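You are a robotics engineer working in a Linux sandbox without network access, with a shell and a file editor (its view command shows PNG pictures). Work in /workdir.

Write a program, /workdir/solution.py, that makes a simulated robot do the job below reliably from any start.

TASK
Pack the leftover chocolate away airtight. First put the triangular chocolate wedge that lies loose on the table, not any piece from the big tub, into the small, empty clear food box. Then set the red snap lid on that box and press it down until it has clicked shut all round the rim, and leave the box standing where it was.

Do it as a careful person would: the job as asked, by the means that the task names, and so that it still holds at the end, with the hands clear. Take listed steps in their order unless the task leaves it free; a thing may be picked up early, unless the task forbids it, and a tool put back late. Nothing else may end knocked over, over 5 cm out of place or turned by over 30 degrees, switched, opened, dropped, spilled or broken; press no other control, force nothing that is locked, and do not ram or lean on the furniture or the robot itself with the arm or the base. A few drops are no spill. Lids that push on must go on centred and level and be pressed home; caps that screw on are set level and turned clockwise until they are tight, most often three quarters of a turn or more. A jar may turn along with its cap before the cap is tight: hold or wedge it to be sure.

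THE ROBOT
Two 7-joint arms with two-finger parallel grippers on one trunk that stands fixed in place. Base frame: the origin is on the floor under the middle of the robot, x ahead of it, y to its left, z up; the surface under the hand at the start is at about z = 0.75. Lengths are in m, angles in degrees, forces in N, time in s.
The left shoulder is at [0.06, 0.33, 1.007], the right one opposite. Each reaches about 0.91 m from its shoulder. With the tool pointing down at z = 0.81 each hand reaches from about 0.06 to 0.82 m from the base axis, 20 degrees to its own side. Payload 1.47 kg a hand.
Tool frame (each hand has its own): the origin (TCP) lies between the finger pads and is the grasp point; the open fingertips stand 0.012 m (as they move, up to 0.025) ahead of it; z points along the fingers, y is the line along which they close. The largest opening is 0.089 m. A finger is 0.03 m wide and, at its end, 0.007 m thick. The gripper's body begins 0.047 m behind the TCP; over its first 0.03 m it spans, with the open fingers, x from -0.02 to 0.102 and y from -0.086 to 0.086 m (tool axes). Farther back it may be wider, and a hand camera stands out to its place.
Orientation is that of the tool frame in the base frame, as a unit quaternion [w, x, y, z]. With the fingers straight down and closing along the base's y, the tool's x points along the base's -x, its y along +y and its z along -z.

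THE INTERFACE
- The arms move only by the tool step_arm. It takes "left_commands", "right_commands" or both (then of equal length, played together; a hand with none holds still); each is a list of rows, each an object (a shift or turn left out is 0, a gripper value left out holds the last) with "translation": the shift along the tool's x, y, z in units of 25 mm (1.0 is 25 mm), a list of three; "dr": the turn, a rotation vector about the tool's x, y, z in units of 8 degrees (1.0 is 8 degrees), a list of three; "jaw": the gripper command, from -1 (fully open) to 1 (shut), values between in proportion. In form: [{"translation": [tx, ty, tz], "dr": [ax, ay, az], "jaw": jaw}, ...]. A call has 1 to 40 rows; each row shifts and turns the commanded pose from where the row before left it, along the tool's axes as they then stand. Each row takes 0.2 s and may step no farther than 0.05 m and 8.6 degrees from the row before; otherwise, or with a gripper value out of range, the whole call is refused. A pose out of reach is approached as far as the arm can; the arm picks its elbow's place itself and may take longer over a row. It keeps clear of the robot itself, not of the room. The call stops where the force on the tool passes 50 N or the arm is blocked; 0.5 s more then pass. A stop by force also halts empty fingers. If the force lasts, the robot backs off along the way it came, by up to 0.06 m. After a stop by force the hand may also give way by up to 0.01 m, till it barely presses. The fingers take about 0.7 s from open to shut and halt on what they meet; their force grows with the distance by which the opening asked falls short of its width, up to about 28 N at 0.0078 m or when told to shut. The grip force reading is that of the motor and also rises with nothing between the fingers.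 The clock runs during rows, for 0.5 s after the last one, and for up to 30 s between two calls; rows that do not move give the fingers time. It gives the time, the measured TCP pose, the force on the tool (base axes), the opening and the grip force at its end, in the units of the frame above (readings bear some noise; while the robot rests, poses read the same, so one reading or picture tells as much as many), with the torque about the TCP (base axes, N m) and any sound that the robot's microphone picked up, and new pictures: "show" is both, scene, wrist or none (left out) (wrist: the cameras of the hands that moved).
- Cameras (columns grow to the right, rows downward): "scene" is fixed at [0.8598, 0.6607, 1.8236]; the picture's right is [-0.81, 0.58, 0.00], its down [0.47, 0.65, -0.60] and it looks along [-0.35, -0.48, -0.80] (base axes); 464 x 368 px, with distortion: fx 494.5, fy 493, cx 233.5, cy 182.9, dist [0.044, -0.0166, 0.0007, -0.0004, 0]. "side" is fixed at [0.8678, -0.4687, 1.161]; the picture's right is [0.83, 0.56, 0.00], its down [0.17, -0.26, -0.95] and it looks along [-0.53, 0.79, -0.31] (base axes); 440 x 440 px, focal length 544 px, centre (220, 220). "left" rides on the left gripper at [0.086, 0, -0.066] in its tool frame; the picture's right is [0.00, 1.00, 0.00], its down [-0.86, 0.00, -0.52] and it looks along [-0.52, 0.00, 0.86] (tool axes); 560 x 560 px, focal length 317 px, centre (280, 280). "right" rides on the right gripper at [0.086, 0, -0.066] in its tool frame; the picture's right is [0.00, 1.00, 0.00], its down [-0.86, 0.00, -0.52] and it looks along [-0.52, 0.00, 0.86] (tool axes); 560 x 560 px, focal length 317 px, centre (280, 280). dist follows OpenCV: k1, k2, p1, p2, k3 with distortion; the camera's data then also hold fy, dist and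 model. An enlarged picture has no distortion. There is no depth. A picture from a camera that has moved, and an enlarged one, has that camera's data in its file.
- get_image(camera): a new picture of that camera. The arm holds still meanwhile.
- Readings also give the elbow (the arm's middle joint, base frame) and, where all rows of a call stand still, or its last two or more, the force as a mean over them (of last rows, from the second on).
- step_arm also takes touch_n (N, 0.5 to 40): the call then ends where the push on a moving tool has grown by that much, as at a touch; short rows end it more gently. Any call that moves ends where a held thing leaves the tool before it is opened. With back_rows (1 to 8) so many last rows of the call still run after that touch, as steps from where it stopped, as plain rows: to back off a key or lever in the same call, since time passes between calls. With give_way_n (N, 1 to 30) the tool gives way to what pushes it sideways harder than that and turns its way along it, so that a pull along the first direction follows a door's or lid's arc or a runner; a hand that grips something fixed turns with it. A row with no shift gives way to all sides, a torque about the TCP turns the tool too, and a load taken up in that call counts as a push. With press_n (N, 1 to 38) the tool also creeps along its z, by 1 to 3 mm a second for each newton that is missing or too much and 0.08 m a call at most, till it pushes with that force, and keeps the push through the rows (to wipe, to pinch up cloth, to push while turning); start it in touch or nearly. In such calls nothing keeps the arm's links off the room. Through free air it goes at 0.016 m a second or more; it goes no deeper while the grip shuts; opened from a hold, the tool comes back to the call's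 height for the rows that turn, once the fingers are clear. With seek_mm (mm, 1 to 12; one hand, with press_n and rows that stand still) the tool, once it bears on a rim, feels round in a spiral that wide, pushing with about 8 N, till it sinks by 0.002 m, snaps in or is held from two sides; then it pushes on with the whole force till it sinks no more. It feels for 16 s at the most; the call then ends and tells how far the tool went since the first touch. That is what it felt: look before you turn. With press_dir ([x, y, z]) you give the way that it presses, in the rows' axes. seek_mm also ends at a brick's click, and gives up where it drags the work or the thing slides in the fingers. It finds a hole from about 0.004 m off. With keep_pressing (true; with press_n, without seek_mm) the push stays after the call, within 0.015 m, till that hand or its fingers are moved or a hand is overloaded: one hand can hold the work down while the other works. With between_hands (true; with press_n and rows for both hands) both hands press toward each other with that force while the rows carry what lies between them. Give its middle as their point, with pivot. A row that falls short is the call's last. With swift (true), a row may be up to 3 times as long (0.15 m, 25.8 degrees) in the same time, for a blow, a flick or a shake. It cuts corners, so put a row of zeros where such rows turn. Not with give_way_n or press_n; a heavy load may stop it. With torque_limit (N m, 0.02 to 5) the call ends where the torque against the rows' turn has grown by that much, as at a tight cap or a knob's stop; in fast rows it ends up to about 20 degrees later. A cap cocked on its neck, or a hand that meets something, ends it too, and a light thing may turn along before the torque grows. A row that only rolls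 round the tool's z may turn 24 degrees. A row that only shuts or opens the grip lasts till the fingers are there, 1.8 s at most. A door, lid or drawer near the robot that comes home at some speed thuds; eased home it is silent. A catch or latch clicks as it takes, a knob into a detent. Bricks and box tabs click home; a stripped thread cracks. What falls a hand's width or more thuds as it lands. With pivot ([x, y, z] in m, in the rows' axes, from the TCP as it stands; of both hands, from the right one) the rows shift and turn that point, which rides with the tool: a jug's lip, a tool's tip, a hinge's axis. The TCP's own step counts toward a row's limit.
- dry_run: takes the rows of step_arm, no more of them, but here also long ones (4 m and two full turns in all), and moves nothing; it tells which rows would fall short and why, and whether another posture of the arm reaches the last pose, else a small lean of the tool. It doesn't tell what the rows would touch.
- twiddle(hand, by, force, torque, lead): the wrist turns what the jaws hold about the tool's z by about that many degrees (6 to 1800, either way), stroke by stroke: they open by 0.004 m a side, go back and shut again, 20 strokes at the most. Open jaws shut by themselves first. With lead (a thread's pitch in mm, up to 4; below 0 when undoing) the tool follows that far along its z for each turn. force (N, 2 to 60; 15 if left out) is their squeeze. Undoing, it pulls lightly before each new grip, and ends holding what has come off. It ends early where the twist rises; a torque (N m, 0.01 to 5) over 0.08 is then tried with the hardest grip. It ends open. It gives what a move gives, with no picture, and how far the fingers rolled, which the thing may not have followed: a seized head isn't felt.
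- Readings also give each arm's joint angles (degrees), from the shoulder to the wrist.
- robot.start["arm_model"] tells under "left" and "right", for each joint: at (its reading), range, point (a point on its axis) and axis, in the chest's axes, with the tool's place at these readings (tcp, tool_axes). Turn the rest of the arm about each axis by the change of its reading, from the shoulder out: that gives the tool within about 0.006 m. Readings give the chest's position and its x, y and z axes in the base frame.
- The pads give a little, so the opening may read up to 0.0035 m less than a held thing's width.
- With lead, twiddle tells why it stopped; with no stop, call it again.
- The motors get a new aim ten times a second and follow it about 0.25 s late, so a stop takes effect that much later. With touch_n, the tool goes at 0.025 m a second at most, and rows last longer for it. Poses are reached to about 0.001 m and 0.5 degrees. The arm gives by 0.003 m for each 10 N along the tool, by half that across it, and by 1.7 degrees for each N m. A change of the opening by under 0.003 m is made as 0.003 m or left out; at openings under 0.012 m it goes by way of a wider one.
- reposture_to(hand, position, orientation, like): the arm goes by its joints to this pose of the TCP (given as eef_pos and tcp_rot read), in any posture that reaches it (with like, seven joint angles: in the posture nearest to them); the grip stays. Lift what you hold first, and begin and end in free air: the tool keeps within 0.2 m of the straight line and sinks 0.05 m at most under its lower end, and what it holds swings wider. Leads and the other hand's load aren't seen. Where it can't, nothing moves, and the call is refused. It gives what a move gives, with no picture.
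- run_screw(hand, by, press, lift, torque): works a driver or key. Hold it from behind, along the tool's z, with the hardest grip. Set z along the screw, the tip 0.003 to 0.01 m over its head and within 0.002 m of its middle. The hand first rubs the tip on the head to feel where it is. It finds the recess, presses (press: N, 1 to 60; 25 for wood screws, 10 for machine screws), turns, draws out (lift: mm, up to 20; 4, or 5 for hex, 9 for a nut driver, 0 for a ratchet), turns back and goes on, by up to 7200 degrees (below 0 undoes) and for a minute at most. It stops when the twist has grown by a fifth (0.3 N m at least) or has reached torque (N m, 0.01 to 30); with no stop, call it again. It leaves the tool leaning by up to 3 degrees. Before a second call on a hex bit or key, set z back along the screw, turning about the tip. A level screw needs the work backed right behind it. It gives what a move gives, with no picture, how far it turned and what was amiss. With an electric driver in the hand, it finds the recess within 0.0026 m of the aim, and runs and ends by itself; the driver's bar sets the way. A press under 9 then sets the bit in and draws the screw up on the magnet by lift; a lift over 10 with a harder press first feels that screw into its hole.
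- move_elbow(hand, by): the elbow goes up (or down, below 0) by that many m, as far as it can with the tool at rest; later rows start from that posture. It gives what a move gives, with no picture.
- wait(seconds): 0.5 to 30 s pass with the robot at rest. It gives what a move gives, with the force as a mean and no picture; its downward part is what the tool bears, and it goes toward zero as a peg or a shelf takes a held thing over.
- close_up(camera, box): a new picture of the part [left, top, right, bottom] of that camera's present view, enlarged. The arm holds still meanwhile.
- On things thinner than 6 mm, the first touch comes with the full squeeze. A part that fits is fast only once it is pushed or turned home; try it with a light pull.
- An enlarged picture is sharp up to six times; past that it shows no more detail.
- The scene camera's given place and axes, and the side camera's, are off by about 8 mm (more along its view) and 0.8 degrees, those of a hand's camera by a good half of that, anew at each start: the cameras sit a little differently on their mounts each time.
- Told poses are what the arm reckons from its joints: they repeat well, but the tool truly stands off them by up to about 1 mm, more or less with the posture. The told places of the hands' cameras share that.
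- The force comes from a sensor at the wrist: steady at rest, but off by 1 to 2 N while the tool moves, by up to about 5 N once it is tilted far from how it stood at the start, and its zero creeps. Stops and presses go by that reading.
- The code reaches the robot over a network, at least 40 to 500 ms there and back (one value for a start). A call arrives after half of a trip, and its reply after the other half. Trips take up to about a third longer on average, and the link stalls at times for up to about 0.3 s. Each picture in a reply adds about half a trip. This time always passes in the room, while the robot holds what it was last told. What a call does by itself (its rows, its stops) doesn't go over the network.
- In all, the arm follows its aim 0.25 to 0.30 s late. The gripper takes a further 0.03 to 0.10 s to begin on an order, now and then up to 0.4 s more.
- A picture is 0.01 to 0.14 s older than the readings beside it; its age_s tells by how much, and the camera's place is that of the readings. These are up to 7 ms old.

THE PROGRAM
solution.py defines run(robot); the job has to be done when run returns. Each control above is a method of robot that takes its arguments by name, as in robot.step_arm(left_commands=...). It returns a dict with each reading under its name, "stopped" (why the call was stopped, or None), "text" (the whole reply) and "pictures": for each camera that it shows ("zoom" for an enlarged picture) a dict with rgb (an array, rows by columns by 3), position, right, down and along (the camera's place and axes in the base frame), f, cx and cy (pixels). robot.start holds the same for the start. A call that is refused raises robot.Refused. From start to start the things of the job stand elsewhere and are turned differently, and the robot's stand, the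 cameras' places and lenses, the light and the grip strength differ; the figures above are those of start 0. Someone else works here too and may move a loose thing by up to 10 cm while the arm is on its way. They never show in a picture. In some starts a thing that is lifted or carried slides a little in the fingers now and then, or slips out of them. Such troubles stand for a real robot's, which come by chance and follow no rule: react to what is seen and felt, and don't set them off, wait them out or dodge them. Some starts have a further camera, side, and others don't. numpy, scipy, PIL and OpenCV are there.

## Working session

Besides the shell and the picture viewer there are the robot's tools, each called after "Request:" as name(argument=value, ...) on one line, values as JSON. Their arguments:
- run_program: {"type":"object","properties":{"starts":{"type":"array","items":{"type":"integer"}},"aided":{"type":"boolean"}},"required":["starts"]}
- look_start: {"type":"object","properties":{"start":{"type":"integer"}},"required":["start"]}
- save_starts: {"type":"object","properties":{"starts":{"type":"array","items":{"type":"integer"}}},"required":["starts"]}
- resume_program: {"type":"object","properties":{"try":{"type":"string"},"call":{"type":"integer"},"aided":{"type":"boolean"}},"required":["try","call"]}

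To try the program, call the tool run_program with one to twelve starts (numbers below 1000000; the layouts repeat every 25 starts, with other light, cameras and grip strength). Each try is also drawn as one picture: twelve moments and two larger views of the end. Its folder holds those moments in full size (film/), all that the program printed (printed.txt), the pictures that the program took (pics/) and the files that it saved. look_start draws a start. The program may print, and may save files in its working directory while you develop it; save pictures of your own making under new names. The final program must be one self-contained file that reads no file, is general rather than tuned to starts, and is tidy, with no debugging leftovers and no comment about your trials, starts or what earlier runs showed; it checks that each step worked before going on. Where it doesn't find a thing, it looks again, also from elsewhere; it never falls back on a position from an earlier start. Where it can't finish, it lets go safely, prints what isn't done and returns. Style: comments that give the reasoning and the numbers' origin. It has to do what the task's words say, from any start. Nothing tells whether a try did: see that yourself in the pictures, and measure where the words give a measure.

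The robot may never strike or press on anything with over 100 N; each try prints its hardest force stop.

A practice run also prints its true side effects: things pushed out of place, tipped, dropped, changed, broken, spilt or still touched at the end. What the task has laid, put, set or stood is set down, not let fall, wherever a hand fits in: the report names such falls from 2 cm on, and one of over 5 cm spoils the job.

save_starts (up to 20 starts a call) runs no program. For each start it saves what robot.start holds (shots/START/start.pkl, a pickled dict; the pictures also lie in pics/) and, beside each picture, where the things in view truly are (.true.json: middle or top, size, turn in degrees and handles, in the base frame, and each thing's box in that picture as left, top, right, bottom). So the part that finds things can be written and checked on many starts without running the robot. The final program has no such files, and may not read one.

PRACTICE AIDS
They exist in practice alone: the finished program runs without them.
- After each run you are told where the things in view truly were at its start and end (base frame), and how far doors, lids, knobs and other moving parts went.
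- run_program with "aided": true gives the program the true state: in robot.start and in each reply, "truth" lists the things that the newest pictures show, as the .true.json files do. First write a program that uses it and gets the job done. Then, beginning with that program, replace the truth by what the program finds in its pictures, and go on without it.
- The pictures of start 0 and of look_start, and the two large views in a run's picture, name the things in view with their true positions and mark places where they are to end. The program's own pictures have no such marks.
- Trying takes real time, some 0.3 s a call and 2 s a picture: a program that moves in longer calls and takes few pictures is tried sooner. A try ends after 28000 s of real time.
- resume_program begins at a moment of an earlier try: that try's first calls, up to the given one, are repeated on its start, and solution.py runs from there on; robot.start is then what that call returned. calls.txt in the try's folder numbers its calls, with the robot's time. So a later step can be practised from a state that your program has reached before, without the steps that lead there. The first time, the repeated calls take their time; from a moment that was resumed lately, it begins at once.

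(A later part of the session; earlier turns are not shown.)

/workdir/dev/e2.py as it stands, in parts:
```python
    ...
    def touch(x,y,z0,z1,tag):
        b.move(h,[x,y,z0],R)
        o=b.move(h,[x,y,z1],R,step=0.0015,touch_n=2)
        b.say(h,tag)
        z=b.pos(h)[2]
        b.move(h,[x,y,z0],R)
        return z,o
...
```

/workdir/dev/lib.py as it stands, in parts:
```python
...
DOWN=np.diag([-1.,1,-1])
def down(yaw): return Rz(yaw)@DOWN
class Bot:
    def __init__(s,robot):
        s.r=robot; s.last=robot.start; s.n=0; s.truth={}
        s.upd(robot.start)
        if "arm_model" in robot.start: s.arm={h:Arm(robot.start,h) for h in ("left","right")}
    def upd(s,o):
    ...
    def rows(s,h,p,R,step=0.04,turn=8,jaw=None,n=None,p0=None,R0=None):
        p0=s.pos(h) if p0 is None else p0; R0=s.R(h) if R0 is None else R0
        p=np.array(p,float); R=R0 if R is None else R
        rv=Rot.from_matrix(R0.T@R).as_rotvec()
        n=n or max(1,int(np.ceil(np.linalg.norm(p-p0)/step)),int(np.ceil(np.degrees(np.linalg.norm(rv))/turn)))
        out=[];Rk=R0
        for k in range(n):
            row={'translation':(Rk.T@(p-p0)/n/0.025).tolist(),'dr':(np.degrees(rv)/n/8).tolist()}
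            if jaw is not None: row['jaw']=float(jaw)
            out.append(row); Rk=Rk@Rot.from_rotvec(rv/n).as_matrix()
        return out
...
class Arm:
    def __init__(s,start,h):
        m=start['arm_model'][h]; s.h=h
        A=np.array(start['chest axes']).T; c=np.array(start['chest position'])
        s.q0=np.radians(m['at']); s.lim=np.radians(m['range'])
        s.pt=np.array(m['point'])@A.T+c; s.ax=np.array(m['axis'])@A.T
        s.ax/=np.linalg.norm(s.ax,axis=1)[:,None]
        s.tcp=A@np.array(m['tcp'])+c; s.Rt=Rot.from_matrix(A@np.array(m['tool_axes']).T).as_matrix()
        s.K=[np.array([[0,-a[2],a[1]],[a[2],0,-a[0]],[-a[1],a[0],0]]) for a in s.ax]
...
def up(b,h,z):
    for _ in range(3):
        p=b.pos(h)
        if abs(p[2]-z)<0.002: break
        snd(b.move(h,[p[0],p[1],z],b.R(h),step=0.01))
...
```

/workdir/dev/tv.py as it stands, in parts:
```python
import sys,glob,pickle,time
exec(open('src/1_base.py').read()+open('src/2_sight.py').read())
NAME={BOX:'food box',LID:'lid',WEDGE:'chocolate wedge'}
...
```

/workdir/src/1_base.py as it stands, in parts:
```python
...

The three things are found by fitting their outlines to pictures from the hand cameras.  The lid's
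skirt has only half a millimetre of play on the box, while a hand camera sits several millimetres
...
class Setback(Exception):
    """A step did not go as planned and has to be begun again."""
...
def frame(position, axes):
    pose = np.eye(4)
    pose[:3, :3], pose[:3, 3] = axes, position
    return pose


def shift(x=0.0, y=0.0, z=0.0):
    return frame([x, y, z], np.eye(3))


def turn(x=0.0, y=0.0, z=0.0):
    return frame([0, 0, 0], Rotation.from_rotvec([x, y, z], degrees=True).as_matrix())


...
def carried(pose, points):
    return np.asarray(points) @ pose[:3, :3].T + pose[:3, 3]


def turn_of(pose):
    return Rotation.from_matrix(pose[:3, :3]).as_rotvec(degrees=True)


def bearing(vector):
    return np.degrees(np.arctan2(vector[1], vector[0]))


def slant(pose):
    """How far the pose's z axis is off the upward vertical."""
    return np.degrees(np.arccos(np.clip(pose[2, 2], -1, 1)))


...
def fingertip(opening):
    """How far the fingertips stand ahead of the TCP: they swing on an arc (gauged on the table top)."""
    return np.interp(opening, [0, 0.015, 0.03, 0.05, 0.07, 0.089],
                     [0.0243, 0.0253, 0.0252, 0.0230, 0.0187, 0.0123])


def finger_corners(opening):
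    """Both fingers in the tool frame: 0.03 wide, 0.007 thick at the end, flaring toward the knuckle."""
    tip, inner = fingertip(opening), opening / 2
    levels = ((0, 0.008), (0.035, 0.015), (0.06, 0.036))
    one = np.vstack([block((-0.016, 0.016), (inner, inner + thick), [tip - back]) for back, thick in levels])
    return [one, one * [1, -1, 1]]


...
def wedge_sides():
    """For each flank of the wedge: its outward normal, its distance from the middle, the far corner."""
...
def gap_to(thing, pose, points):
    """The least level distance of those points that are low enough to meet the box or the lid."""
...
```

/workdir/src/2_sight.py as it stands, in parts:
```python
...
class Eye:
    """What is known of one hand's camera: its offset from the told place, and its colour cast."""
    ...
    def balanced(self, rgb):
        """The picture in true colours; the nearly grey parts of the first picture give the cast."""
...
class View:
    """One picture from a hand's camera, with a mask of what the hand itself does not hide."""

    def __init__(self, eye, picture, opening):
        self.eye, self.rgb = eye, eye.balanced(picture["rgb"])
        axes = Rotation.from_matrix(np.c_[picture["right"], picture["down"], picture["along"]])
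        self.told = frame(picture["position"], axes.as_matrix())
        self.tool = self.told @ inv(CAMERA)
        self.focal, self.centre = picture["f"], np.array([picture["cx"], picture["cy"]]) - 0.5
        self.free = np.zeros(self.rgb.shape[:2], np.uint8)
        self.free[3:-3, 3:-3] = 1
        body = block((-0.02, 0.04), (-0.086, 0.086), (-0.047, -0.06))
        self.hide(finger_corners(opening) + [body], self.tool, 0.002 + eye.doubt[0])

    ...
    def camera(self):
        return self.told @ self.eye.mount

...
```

View /workdir/view/a.png

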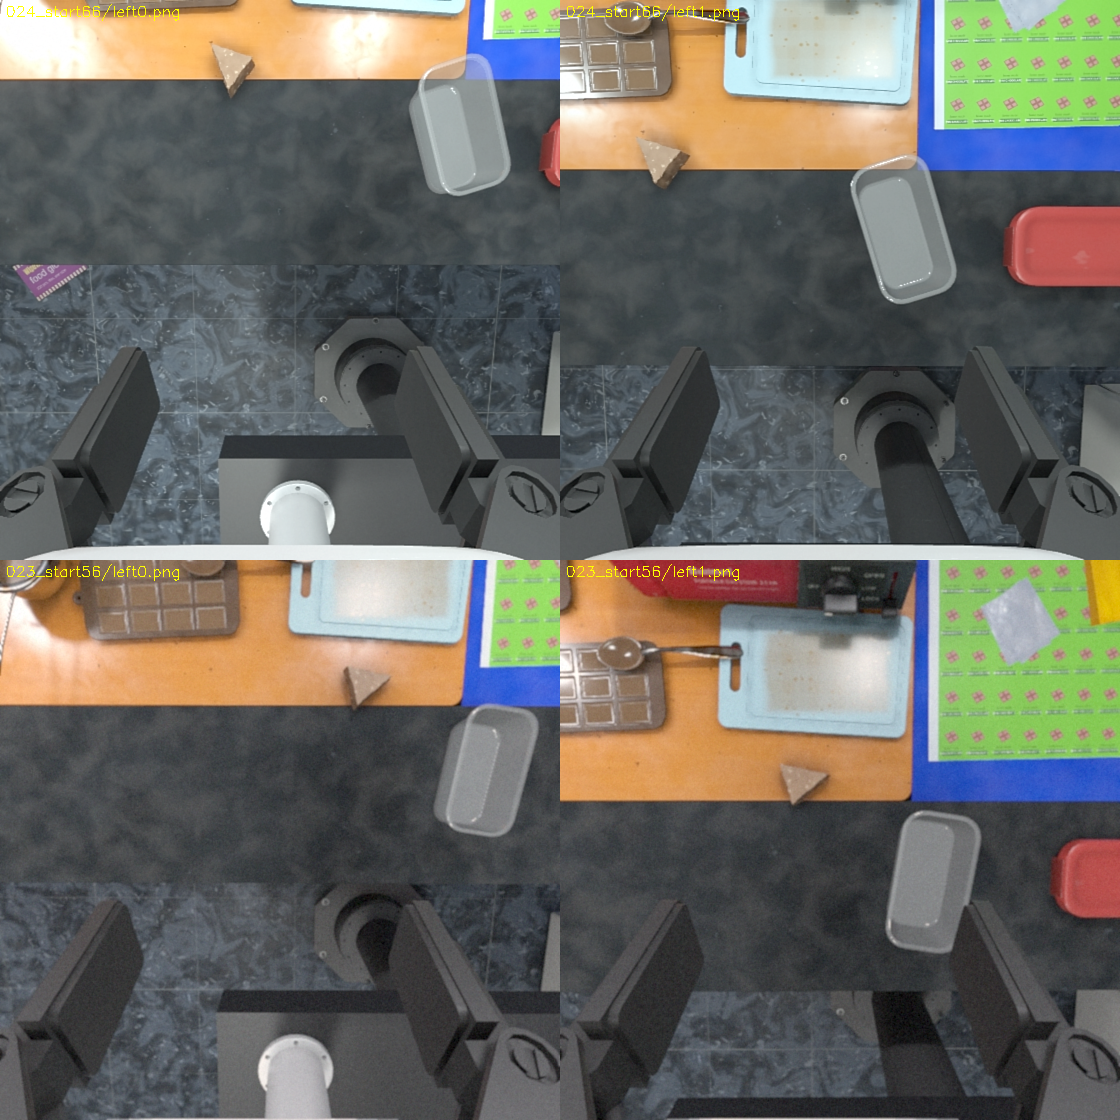

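```bash
cd /workdir && python - <<'E'
import re
s=open('src/2_sight.py').read()
s=s.replace('''    def __init__(self, eye, picture, opening):
        self.eye, self.rgb = eye, eye.balanced(picture["rgb"])
''','''    def __init__(self, eye, picture, tool, opening):
        self.eye, self.rgb = eye, eye.balanced(picture["rgb"])
''').replace('''        self.tool = self.told @ inv(CAMERA)
''','').replace("[body], self.tool, 0.002","[body], tool, 0.002")
open('src/2_sight.py','w').write(s)
E
cat > src/3_hand.py <<'E'


# ------------------------------------------------------------------------------------------ moving

CLEAR = TABLE + 0.13      # with the TCP this high, the fingertips pass 0.04 over the closed box
STILL = {"translation": [0, 0, 0]}

Load = namedtuple("Load", "thing pose width")   # what a hand holds, where in the tool frame, how wide


class Arm:
    """One arm's geometry, to tell beforehand whether a pose is within easy reach."""

    def __init__(self, start, side):
        model = start["arm_model"][side]
        chest = frame(start["chest position"], np.transpose(start["chest axes"]))
        axes = np.array(model["axis"]) @ chest[:3, :3].T
        self.axes, self.points = axes / norm(axes, axis=1, keepdims=True), carried(chest, model["point"])
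        self.rest, self.limits = np.radians(model["at"]), np.radians(model["range"])
        self.tool = chest @ frame(model["tcp"], Rotation.from_matrix(np.transpose(model["tool_axes"])).as_matrix())
        self.shoulder = self.points[0]

    def azimuth(self, point):
        return bearing(point - self.shoulder)

    def attitude(self, pose):
        """The tool's tilt from straight down (a rotation vector) and its yaw.

        The last joint cannot pass the place where the camera faces the shoulder, so the yaw is counted
        from there: between two such yaws the wrist always turns the permitted way round."""
        axis = np.cross([0, 0, -1], pose[:3, 2])
        tilt = axis / max(norm(axis), 1e-9) * (180 - slant(pose))
        yaw, azimuth = bearing((turn(*-tilt) @ pose @ DOWN)[:3, 0]), self.azimuth(pose[:3, 3])
        return np.r_[tilt, azimuth + (yaw - azimuth) % 360]

    def forward(self, joints):
        """The tool's pose and the joints' points and axes at these joint angles."""
        moved, points, axes = np.eye(4), [], []
        rotations = Rotation.from_rotvec(self.axes * (joints - self.rest)[:, None]).as_matrix()
        for point, axis, rotation in zip(self.points, self.axes, rotations):
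            points.append(carried(moved, point))
            axes.append(moved[:3, :3] @ axis)
            moved = moved @ frame(point - rotation @ point, rotation)
        return moved @ self.tool, np.array(points), np.array(axes)

    def posture(self, pose):
        """Joint angles for the pose with the elbow up, or None if the elbow would be within 20 degrees
        of straight or the last joint within 20 degrees of its stop."""
        sense, azimuth = np.sign(self.axes[0, 2]), self.azimuth(pose[:3, 3])
        roll = self.attitude(pose)[3] - azimuth - 180
        joints = np.radians([sense * azimuth, 23, 0, 110, 0, 86, -sense * roll])
        for _ in range(30):
            tool, points, axes = self.forward(joints)
            # Damped least squares; a radian counts as 0.3 m, and the upper arm is kept untwisted.
            error = np.r_[pose[:3, 3] - tool[:3, 3], 0.3 * np.radians(turn_of(pose @ inv(tool))), -0.02 * joints[2]]
            slope = np.vstack([np.cross(axes, tool[:3, 3] - points).T, 0.3 * axes.T, 0.02 * np.eye(7)[2]])
            step = np.linalg.solve(slope.T @ slope + 1e-4 * np.eye(7), slope.T @ error)
            joints = np.clip(joints + step / max(1, np.abs(step).max() / 0.3), *self.limits.T)
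            if np.abs(step).max() < 0.002:
                break
        joints = np.degrees(joints)
        easy = norm(error[:6]) < 0.001 and joints[3] > 20 and abs(joints[6]) < 155 and abs(roll) < 155
        return joints if easy else None

    def reaches(self, *poses):
        return all(self.posture(pose) is not None for pose in poses)


def at_height(pose, z):
    return shift(z=z - pose[2, 3]) @ pose


def row(before, after):
    """The row of step_arm from one pose to the next: its units are 25 mm and 8 degrees."""
    step = inv(before) @ after
    return {"translation": (step[:3, 3] / 0.025).tolist(), "dr": (turn_of(step) / 8).tolist()}


class Hand:
    """One hand with its arm and camera."""

    def __init__(self, robot, side):
        self.robot, self.side, self.arm, self.eye = robot, side, Arm(robot.start, side), Eye()
        self.load, self.clicks, self.unwound = None, 0, False
        # It waits out at its own side, clear of the other arm's work.
        self.home = shift(0.35, np.copysign(0.5, self.arm.shoulder[1]), TABLE + 0.3) @ turn(z=180) @ DOWN
        self.note(robot.start)

    def note(self, reply):
        """Take over the readings of a reply."""
        w, x, y, z = reply[f"{self.side}_tcp_rot"]
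        self.pose = frame(reply[f"{self.side}_eef_pos"], Rotation.from_quat([x, y, z, w]).as_matrix())
        self.opening = reply[f"{self.side}_gripper_width"]
        self.clicks += "snap" in str(reply.get("heard"))
        return reply

    def play(self, rows, **options):
        """Run rows, 40 to a call.  Tells why they were stopped, if they were."""
        stopped = None
        for first in range(0, len(rows), 40):
            commands = {f"{self.side}_commands": rows[first:first + 40]}
            stopped = self.note(self.robot.step_arm(**commands, **options))["stopped"]
            if stopped:
                break
        if self.load and (self.opening < self.load.width / 2 or "left the tool" in str(stopped)):
            thing, self.load = self.load.thing, None
            raise Setback(f"the {thing.name} slipped out of the fingers")
        return stopped

    def rows_to(self, goal, stride, twist):
        """Rows along a straight line; what the hand holds turns about its own middle."""
        pivot = shift(*self.load.pose[:3, 3]) if self.load else np.eye(4)
        first, last = (np.r_[(pose @ pivot)[:3, 3], self.arm.attitude(pose)] for pose in (self.pose, goal))
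        change = last - first
        count = int(max(norm(change[:3]) / stride, (norm(change[3:6]) + abs(change[6])) / twist)) + 1
        poses = [shift(*way[:3]) @ turn(*way[3:6]) @ turn(z=way[6]) @ DOWN @ inv(pivot)
                 for way in np.linspace(first, last, count + 1)]
        return [row(*pair) for pair in zip(poses, poses[1:])]

    def move(self, goal, stride=None):
        """Go straight to the goal through free air, gently if loaded."""
        usual, twist = (0.015, 5) if self.load else (0.035, 7.5)
        for _ in range(2):
            stopped = self.play(self.rows_to(goal, stride or usual, twist) + [STILL])
            if stopped:
                raise Setback(f"the {self.side} hand was stopped: {stopped}")
            if norm((inv(goal) @ self.pose)[:3, 3]) < 0.003 and norm(turn_of(inv(goal) @ self.pose)) < 1.5:
                return
        # Its posture has drifted against a limit; the next empty journey sets it anew.
        self.unwound = False
        raise Setback(f"the {self.side} hand fell short")

    def rise(self):
        if self.pose[2, 3] < CLEAR - 0.005:
            self.move(at_height(self.pose, CLEAR), 0.012)

    def travel(self, goal):
        """Take the empty hand to the goal, over all that stands on the table."""
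        self.rise()
        if not self.unwound:
            self.unwind()
        if goal[2, 3] < CLEAR:
            self.move(at_height(goal, CLEAR))
        self.move(goal)

    def unwind(self):
        """Go home by the joints, to the posture from which all planned poses are reached."""
        x, y, z, w = Rotation.from_matrix(self.home[:3, :3]).as_quat().tolist()
        self.unwound = True
        if self.pose[2, 3] < self.home[2, 3] - 0.1:
            self.move(shift(*(self.pose[:3, 3] + self.home[:3, 3]) / 2) @ frame([0, 0, 0], self.pose[:3, :3]))
        try:
            self.note(self.robot.reposture_to(hand=self.side, position=self.home[:3, 3].tolist(),
                                              orientation=[w, x, y, z], like=self.arm.posture(self.home).tolist()))
        except self.robot.Refused:
            self.move(self.home)

    def park(self):
        if not self.unwound or norm(self.pose - self.home) > 0.02:
            self.travel(self.home)

    def feel(self, goal, stride=0.002):
        """Creep to the goal till the hand meets 2 N.  Tells whether it met something."""
        for _ in range(4):
            before = self.pose
            if not self.play(self.rows_to(goal, stride, 0.5), touch_n=2):
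                return False
            # The moving sensor errs by as much: only a second stop in the same place is a touch.
            if norm((inv(before) @ self.pose)[:3, 3]) < 0.001:
                break
        return True

    def grip(self, opening):
        self.play([{"jaw": float(np.clip(1 - 2 * opening / FULL_OPENING, -1, 1))}])

    def viewpoint(self, target, distance, spin=180, lean=0):
        """A pose that frames the target from that distance, or None.

        With spin 180 the camera is on the hand's outer side; with lean 0 it looks straight down.  Where
        that is out of reach, the whole view is tipped back toward the shoulder."""
        for back in (0, 10, 20, 30, 40):
            pose = (shift(*target) @ turn(z=self.arm.azimuth(target)) @ turn(y=-back) @ turn(z=spin) @ turn(y=-lean)
                    @ shift(z=distance) @ DOWN @ turn(y=GAZE) @ shift(*-CAMERA[:3, 3]))
            if pose[2, 3] > CLEAR - 0.01 and self.arm.reaches(pose):
                return pose
        return None

    def look(self, target=None, radius=0.0):
        """A picture; enlarged to show `radius` round the target, if one is given."""
        if target is None:
            picture = self.note(self.robot.get_image(camera=self.side))["pictures"][self.side]
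        else:
            lens = self.robot.start["pictures"][self.side]
            local, size = carried(inv(self.pose @ CAMERA), target), np.array(lens["rgb"].shape[1::-1])
            half = min(lens["f"] * radius / local[2], size.min() / 2)
            middle = np.clip([lens["cx"], lens["cy"]] + lens["f"] * local[:2] / local[2], half, size - half)
            box = np.r_[middle - half, middle + half].astype(int).tolist()
            picture = self.note(self.robot.close_up(camera=self.side, box=box))["pictures"]["zoom"]
        return View(self.eye, picture, self.pose, self.opening)
E
cat > src/4_plan.py <<'E'


# ---------------------------------------------------------------------------------------- planning

CARRY = TABLE + RIM + 0.014   # things are carried with their foot just over the rim: a slip is a short fall
BOX_FLOOR = 0.004             # top of the box's floor
BOX_ROOM = np.array([(0.0715, 0.035), (0.0753, 0.0401)])   # half sizes within the box, at floor and rim
SEATED = 0.042                # height of the lid's foot when it lies loose on the box
SPARE = 0.012                 # so much the fingers open to let the wedge go

# The tool's pose in the thing's frame, the opening to approach with, the width when held, and a cost.
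Grip = namedtuple("Grip", "pose opening width cost")
# `spot` is where the thing is to lie; `relay` tells that this is only a stop on its way to the box.
Plan = namedtuple("Plan", "hand grip spot relay")


def wedge_grips(place):
    """Between a flank and the opposite corner or, if it stands on a flank, by its faces.

    Tilting the tool about the closing line gains up to 0.06 m of reach."""
    ways = [(np.r_[0, 0, WEDGE_THICKNESS / 2], np.r_[0, 0, 1], WEDGE_THICKNESS)]
    for outward, distance, far in wedge_sides():
        width = distance - far @ outward
        ways.append((np.r_[far + outward * width / 2, WEDGE_THICKNESS / 2], np.r_[outward, 0], width))
    for (middle, axis, width), half_turn, tilt in itertools.product(ways, (90, -90), (0, 8, 16, 22)):
        across = place[:3, :3] @ axis
        if abs(across[2]) < 0.3:
            tool = shift(*carried(place, middle)) @ turn(z=bearing(across) + half_turn) @ DOWN @ turn(y=tilt)
            # The pads' lower part, 0.01 from their tips, bears on the wedge; the tips stay 4 mm up.
            tool = tool @ shift(z=0.01 - fingertip(width))
            lowest = carried(tool, finger_corners(width)[0])[:, 2].min()
            foot = carried(place, WEDGE.parts[0])[:, 2].min()
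            yield Grip(inv(place) @ shift(z=foot + 0.004 - lowest) @ tool, width + 0.02, width, tilt / 8)


def lid_grips(place):
    """The lid is wider than the jaws open, so they pinch its 12 mm wide border on a long side, with the
    inner finger standing on the panel.  Off the middle only for reach, best toward the camera."""
    for side, half_turn, (slide, cost) in itertools.product((1, -1), (0, 180), ((0, 0), (0.03, 0.5), (-0.03, 1.5))):
        tool = shift(0, side * (LID_SIZE[1] - 0.007), PANEL + fingertip(0.028)) @ turn(z=half_turn) @ DOWN
        yield Grip(tool @ shift(x=slide), 0.028, 0.012, cost)


def finger_points(opening):
    """Points on the fingers' edges, close enough together to test them against other things."""
    return np.vstack([np.linspace(finger[:-4], finger[4:], 5).reshape(-1, 3) for finger in finger_corners(opening)])


def wedge_spot(box, tool, held, width, angle):
    """Where the wedge lies in the box if the closing line is `angle` off the box's length and wedge and
    fingers are centred between the walls; and the gap that is then left to the walls."""
    level = turn(z=angle - bearing(tool[:3, 1])) @ frame([0, 0, 0], tool[:3, :3])
    corners = carried(level @ held, WEDGE.parts[0])
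    points = np.vstack([corners, carried(level, finger_points(width + SPARE))])
    lift = BOX_FLOOR - corners[:, 2].min()
    points = points[points[:, 2] + lift < RIM + 0.002]
    walls = BOX_ROOM[0] + (BOX_ROOM[1] - BOX_ROOM[0]) * (points[:, 2:] + lift) / RIM
    ahead, behind = (walls - points[:, :2]).min(0), (walls + points[:, :2]).min(0)
    return box @ shift(*(ahead - behind) / 2, lift) @ level @ held, (ahead + behind).min() / 2


def spots(thing, box, tool, held, width):
    """The poses in which the thing may end in or on the box, each with a cost."""
    if thing is LID:
        return [(box @ shift(z=SEATED) @ turn(z=half_turn), 0) for half_turn in (0, 180)]
    options = [wedge_spot(box, tool, held, width, half_turn + angle)
               for half_turn, angle in itertools.product((0, 180), (0, 10, -10, 20, -20))]
    # A gap of 8 mm is ample; each millimetre less costs as much as 4 degrees of tilt.
    return [(spot, max(0.008 - gap, 0) * 500) for spot, gap in options if gap > 0.002]


def lifted(thing, place):
    """The thing's pose straight over `place`, at the height at which it is carried."""
    return shift(z=CARRY - carried(place, np.vstack(thing.parts))[:, 2].min()) @ place


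def standoff(spot, held, distance):
    """The lid's pose beside the box, such that the camera sees the box past the pinched side."""
    return lifted(LID, spot) @ shift(y=-np.copysign(distance, inv(held)[1, 3]))


def best_spot(hand, thing, tool, held, options):
    """The cheapest of the options that the hand reaches from the pose `tool`, and its cost, or None."""
    def cost(option):
        """Half a turn of the wrist costs as much as 8 degrees of tilt."""
        return option[1] + abs(hand.arm.attitude(option[0] @ inv(held))[3] - hand.arm.attitude(tool)[3]) / 180

    for option in sorted(options, key=cost):
        stages = [lifted(thing, option[0]), option[0]] + ([standoff(option[0], held, 0.035)] if thing is LID else [])
        if hand.arm.reaches(*(stage @ inv(held) for stage in stages)):
            return option[0], cost(option)
    return None


def plan_move(hands, thing, places, failures, goal=None):
    """The best way for one hand to bring the thing to the box (or to `goal`), or None.

    Grips that failed before count against themselves, so that another is tried next."""
    place, best, least = places[thing], None, np.inf
    grips = wedge_grips(place) if thing is WEDGE else lid_grips(place)
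    for grip, hand in itertools.product(sorted(grips, key=lambda grip: grip.cost), hands):
        tool, held = place @ grip.pose, inv(grip.pose)
        fingers = carried(tool, finger_points(grip.opening))
        gap = min(gap_to(other, places[other], fingers) for other in (BOX, LID) if other is not thing)
        # An arm is stiffer and truer well within its reach.
        stretch = max(norm(tool[:2, 3] - hand.arm.shoulder[:2]) - 0.62, 0) * 10
        cost = (grip.cost + stretch + max(0.01 - gap, 0) * 500
                + sum(2 for failed in failures if norm(failed - tool) < 0.02))
        if cost >= least or not hand.arm.reaches(at_height(tool, CLEAR), tool):
            continue
        options = [(goal, 0)] if goal is not None else spots(thing, places[BOX], tool, held, grip.width)
        found = best_spot(hand, thing, tool, held, options)
        if found and cost + found[1] < least:
            best, least = Plan(hand, grip, found[0], goal is not None), cost + found[1]
    return best


def plan_relay(hands, thing, places, failures):
    """Where no hand reaches both the thing and the box, one hand lays the thing nearer for the other.

    The stop lies on the line between the two, since the table is known to be there."""
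    way = places[BOX][:2, 3] - places[thing][:2, 3]
    for share in (0.4, 0.5, 0.3, 0.6, 0.2, 0.7):
        stop = shift(*share * way) @ places[thing]
        points = carried(stop, np.vstack(thing.parts))
        if (all(gap_to(other, places[other], points) > 0.02 for other in (BOX, LID) if other is not thing)
                and plan_move(hands, thing, {**places, thing: stop}, [])):
            plan = plan_move(hands, thing, places, failures, stop)
            if plan:
                return plan
    return None
E
cat > dev/tp.py <<'E'
import sys,glob,pickle,time,json
exec(''.join(open(f).read() for f in sorted(glob.glob('src/[1-4]_*.py'))))
class R: pass
def layout(s):
    T={}
    for f in glob.glob(f'shots/{s}/pics/*.true.json'):
        for t in json.load(open(f))['things']: T[t['name']]=t
    P={th:shift(*T[n]['centre'][:2],TABLE)@turn(z=T[n]['yaw']) for th,n in ((BOX,'food box'),(LID,'lid'),(WEDGE,'chocolate wedge'))}
    P[WEDGE]=P[WEDGE]@shift(-0.0073,-0.003)
    r=R(); r.start=pickle.load(open(f'shots/{s}/start.pkl','rb'))
    return [Hand(r,'left'),Hand(r,'right')],P
if __name__=='__main__':
  for s in range(25):
    H,P=layout(s); o=f'{s:2d}'
    for th in (WEDGE,LID):
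        t0=time.time(); p=plan_move(H,th,P,[]) or plan_relay(H,th,P,[])
        if not p: o+=' | NONE'; continue
        a=p.hand.arm; t=P[th]@p.grip.pose; e=p.spot@p.grip.pose
        o+=f' | {p.hand.side[0]} w{p.grip.width:.3f} c{p.grip.cost:.1f} yaw {a.attitude(t)[3]:4.0f}->{a.attitude(e)[3]:4.0f} j4 {a.posture(t)[3]:3.0f} {a.posture(e)[3]:3.0f} j7 {a.posture(t)[6]:4.0f} {a.posture(e)[6]:4.0f} {"RELAY" if p.relay else ""} {time.time()-t0:.1f}s'
        if th is WEDGE: o+=f' gap {1000*wedge_spot(P[BOX],t,inv(p.grip.pose),p.grip.width,bearing(e[:3,1])-bearing(P[BOX][:3,0]))[1]:.1f}'
    print(o,flush=True)
E
export OMP_NUM_THREADS=1 OPENBLAS_NUM_THREADS=1; python dev/tp.py
```

```text
 0 | l w0.058 c0.0 yaw  225-> 290 j4  79 123 j7   61  132  0.1s gap 7.7 | l w0.012 c0.0 yaw  270-> 190 j4  92 126 j7  125   28  0.1s
 1 | l w0.058 c0.0 yaw  175-> 259 j4 102 111 j7  -18   89  0.0s gap 7.7 | l w0.012 c0.0 yaw   90-> 159 j4  74 111 j7  -49   -6  0.2s
 2 | l w0.058 c0.0 yaw  165-> 218 j4 106  56 j7   10   62  0.3s gap 7.7 | NONE
 3 | l w0.058 c2.0 yaw  141-> 188 j4  95  56 j7  -49   49  0.8s gap 7.3 | r w0.012 c0.0 yaw   90->  98 j4 130  71 j7  106  106  0.1s
 4 | l w0.058 c0.0 yaw  168-> 199 j4  93 127 j7   -4   36  0.1s gap 7.7 | r w0.012 c0.0 yaw   90->  99 j4 108  72 j7  116  132  0.1s
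 5 | l w0.058 c0.0 yaw  126-> 129 j4  78 124 j7  -39  -30  0.1s gap 7.7 | l w0.012 c0.0 yaw  270-> 209 j4  89 130 j7  126   47  0.1s
 6 | l w0.058 c0.0 yaw   17->  91 j4  89 109 j7 -154  -63  0.1s gap 7.7 | r w0.012 c0.0 yaw  270-> 351 j4 127  89 j7  -71 -133  0.0s
 7 | l w0.058 c0.0 yaw   24->  13 j4  90 111 j7 -146 -135  0.1s gap 7.7 | r w0.012 c0.0 yaw   90->  93 j4 123  84 j7  105  124  0.0s
 8 | l w0.058 c0.0 yaw  194-> 198 j4 125  67 j7   -4   25  0.1s gap 7.7 | l w0.012 c0.0 yaw   90->  98 j4  57  81 j7  -52  -74  0.2s
 9 | l w0.058 c0.0 yaw  239-> 191 j4 124 103 j7   58   28  0.1s gap 7.7 | r w0.012 c0.5 yaw   90->  91 j4 105  60 j7  104  131  0.2s
10 | l w0.058 c0.0 yaw  128-> 171 j4 106  96 j7  -57    5  0.1s gap 7.7 | l w0.012 c0.0 yaw  270-> 251 j4  94 106 j7  124   84  0.1s
11 | l w0.058 c0.0 yaw   85-> 150 j4 131  96 j7  -91  -23  0.1s gap 7.7 | l w0.012 c0.5 yaw  270-> 230 j4  53  99 j7  130   52  0.2s
12 | l w0.058 c0.0 yaw  102-> 192 j4 108 125 j7  -72   48  0.1s gap 7.7 | r w0.012 c0.0 yaw  270-> 272 j4 105 102 j7  -70  -51  0.0s
13 | l w0.058 c0.0 yaw  288-> 291 j4 124 143 j7  145  117  0.3s gap 7.7 | l w0.012 c0.0 yaw  270-> 191 j4  81 143 j7  136   12  0.2s
14 | l w0.058 c0.0 yaw   61->  -4 j4  83 116 j7  -95 -149  0.1s gap 7.7 | r w0.012 c0.0 yaw  270-> 256 j4 114  97 j7  -76  -39  0.0s
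15 | l w0.049 c0.0 yaw   98-> 114 j4 124 125 j7  -81  -52  0.1s gap 3.4 | l w0.012 c0.0 yaw  270-> 184 j4  89 126 j7  126   13  0.1s
16 | l w0.058 c0.0 yaw  320-> 297 j4  43  82 j7  132  135  0.1s gap 7.7 | l w0.012 c0.0 yaw  270-> 197 j4  55  88 j7  128   32  0.2s
17 | l w0.058 c0.0 yaw   62-> 112 j4  80 102 j7 -138  -55  0.1s gap 7.7 | l w0.012 c0.0 yaw  270-> 192 j4  92 104 j7  125   21  0.1s
18 | l w0.058 c0.0 yaw   69->  20 j4  95  74 j7  -75 -139  0.4s gap 7.7 | l w0.012 c0.0 yaw   90-> 100 j4  62  85 j7  -39  -57  0.2s
19 | l w0.058 c0.0 yaw  105-> 144 j4 120 112 j7  -69  -11  0.1s gap 7.7 | r w0.012 c0.0 yaw  270-> 224 j4  98  75 j7  -80   -6  0.0s
20 | l w0.058 c0.0 yaw  120-> 154 j4  91 123 j7  -52   -1  0.1s gap 7.7 | r w0.012 c0.0 yaw  270-> 234 j4 104  80 j7  -70  -12  0.0s
21 | l w0.058 c0.0 yaw  208-> 220 j4 104 114 j7   26   56  0.1s gap 7.7 | l w0.012 c0.0 yaw  270-> 300 j4  76 119 j7  131  139  0.2s
22 | l w0.058 c0.0 yaw  178-> 258 j4 111  99 j7   -0   95  0.1s gap 7.7 | l w0.012 c0.0 yaw   90-> 158 j4  58  98 j7  -52   -1  0.2s
23 | l w0.058 c0.0 yaw  169->  89 j4 109 108 j7   -6  -59  0.1s gap 7.7 | r w0.012 c0.0 yaw   90-> 169 j4 137  84 j7  108   52  0.1s
24 | l w0.058 c0.0 yaw  210-> 132 j4  73 106 j7   34  -27  0.1s gap 7.7 | r w0.012 c0.0 yaw  270-> 212 j4  96  46 j7  -67   12  0.0s
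```

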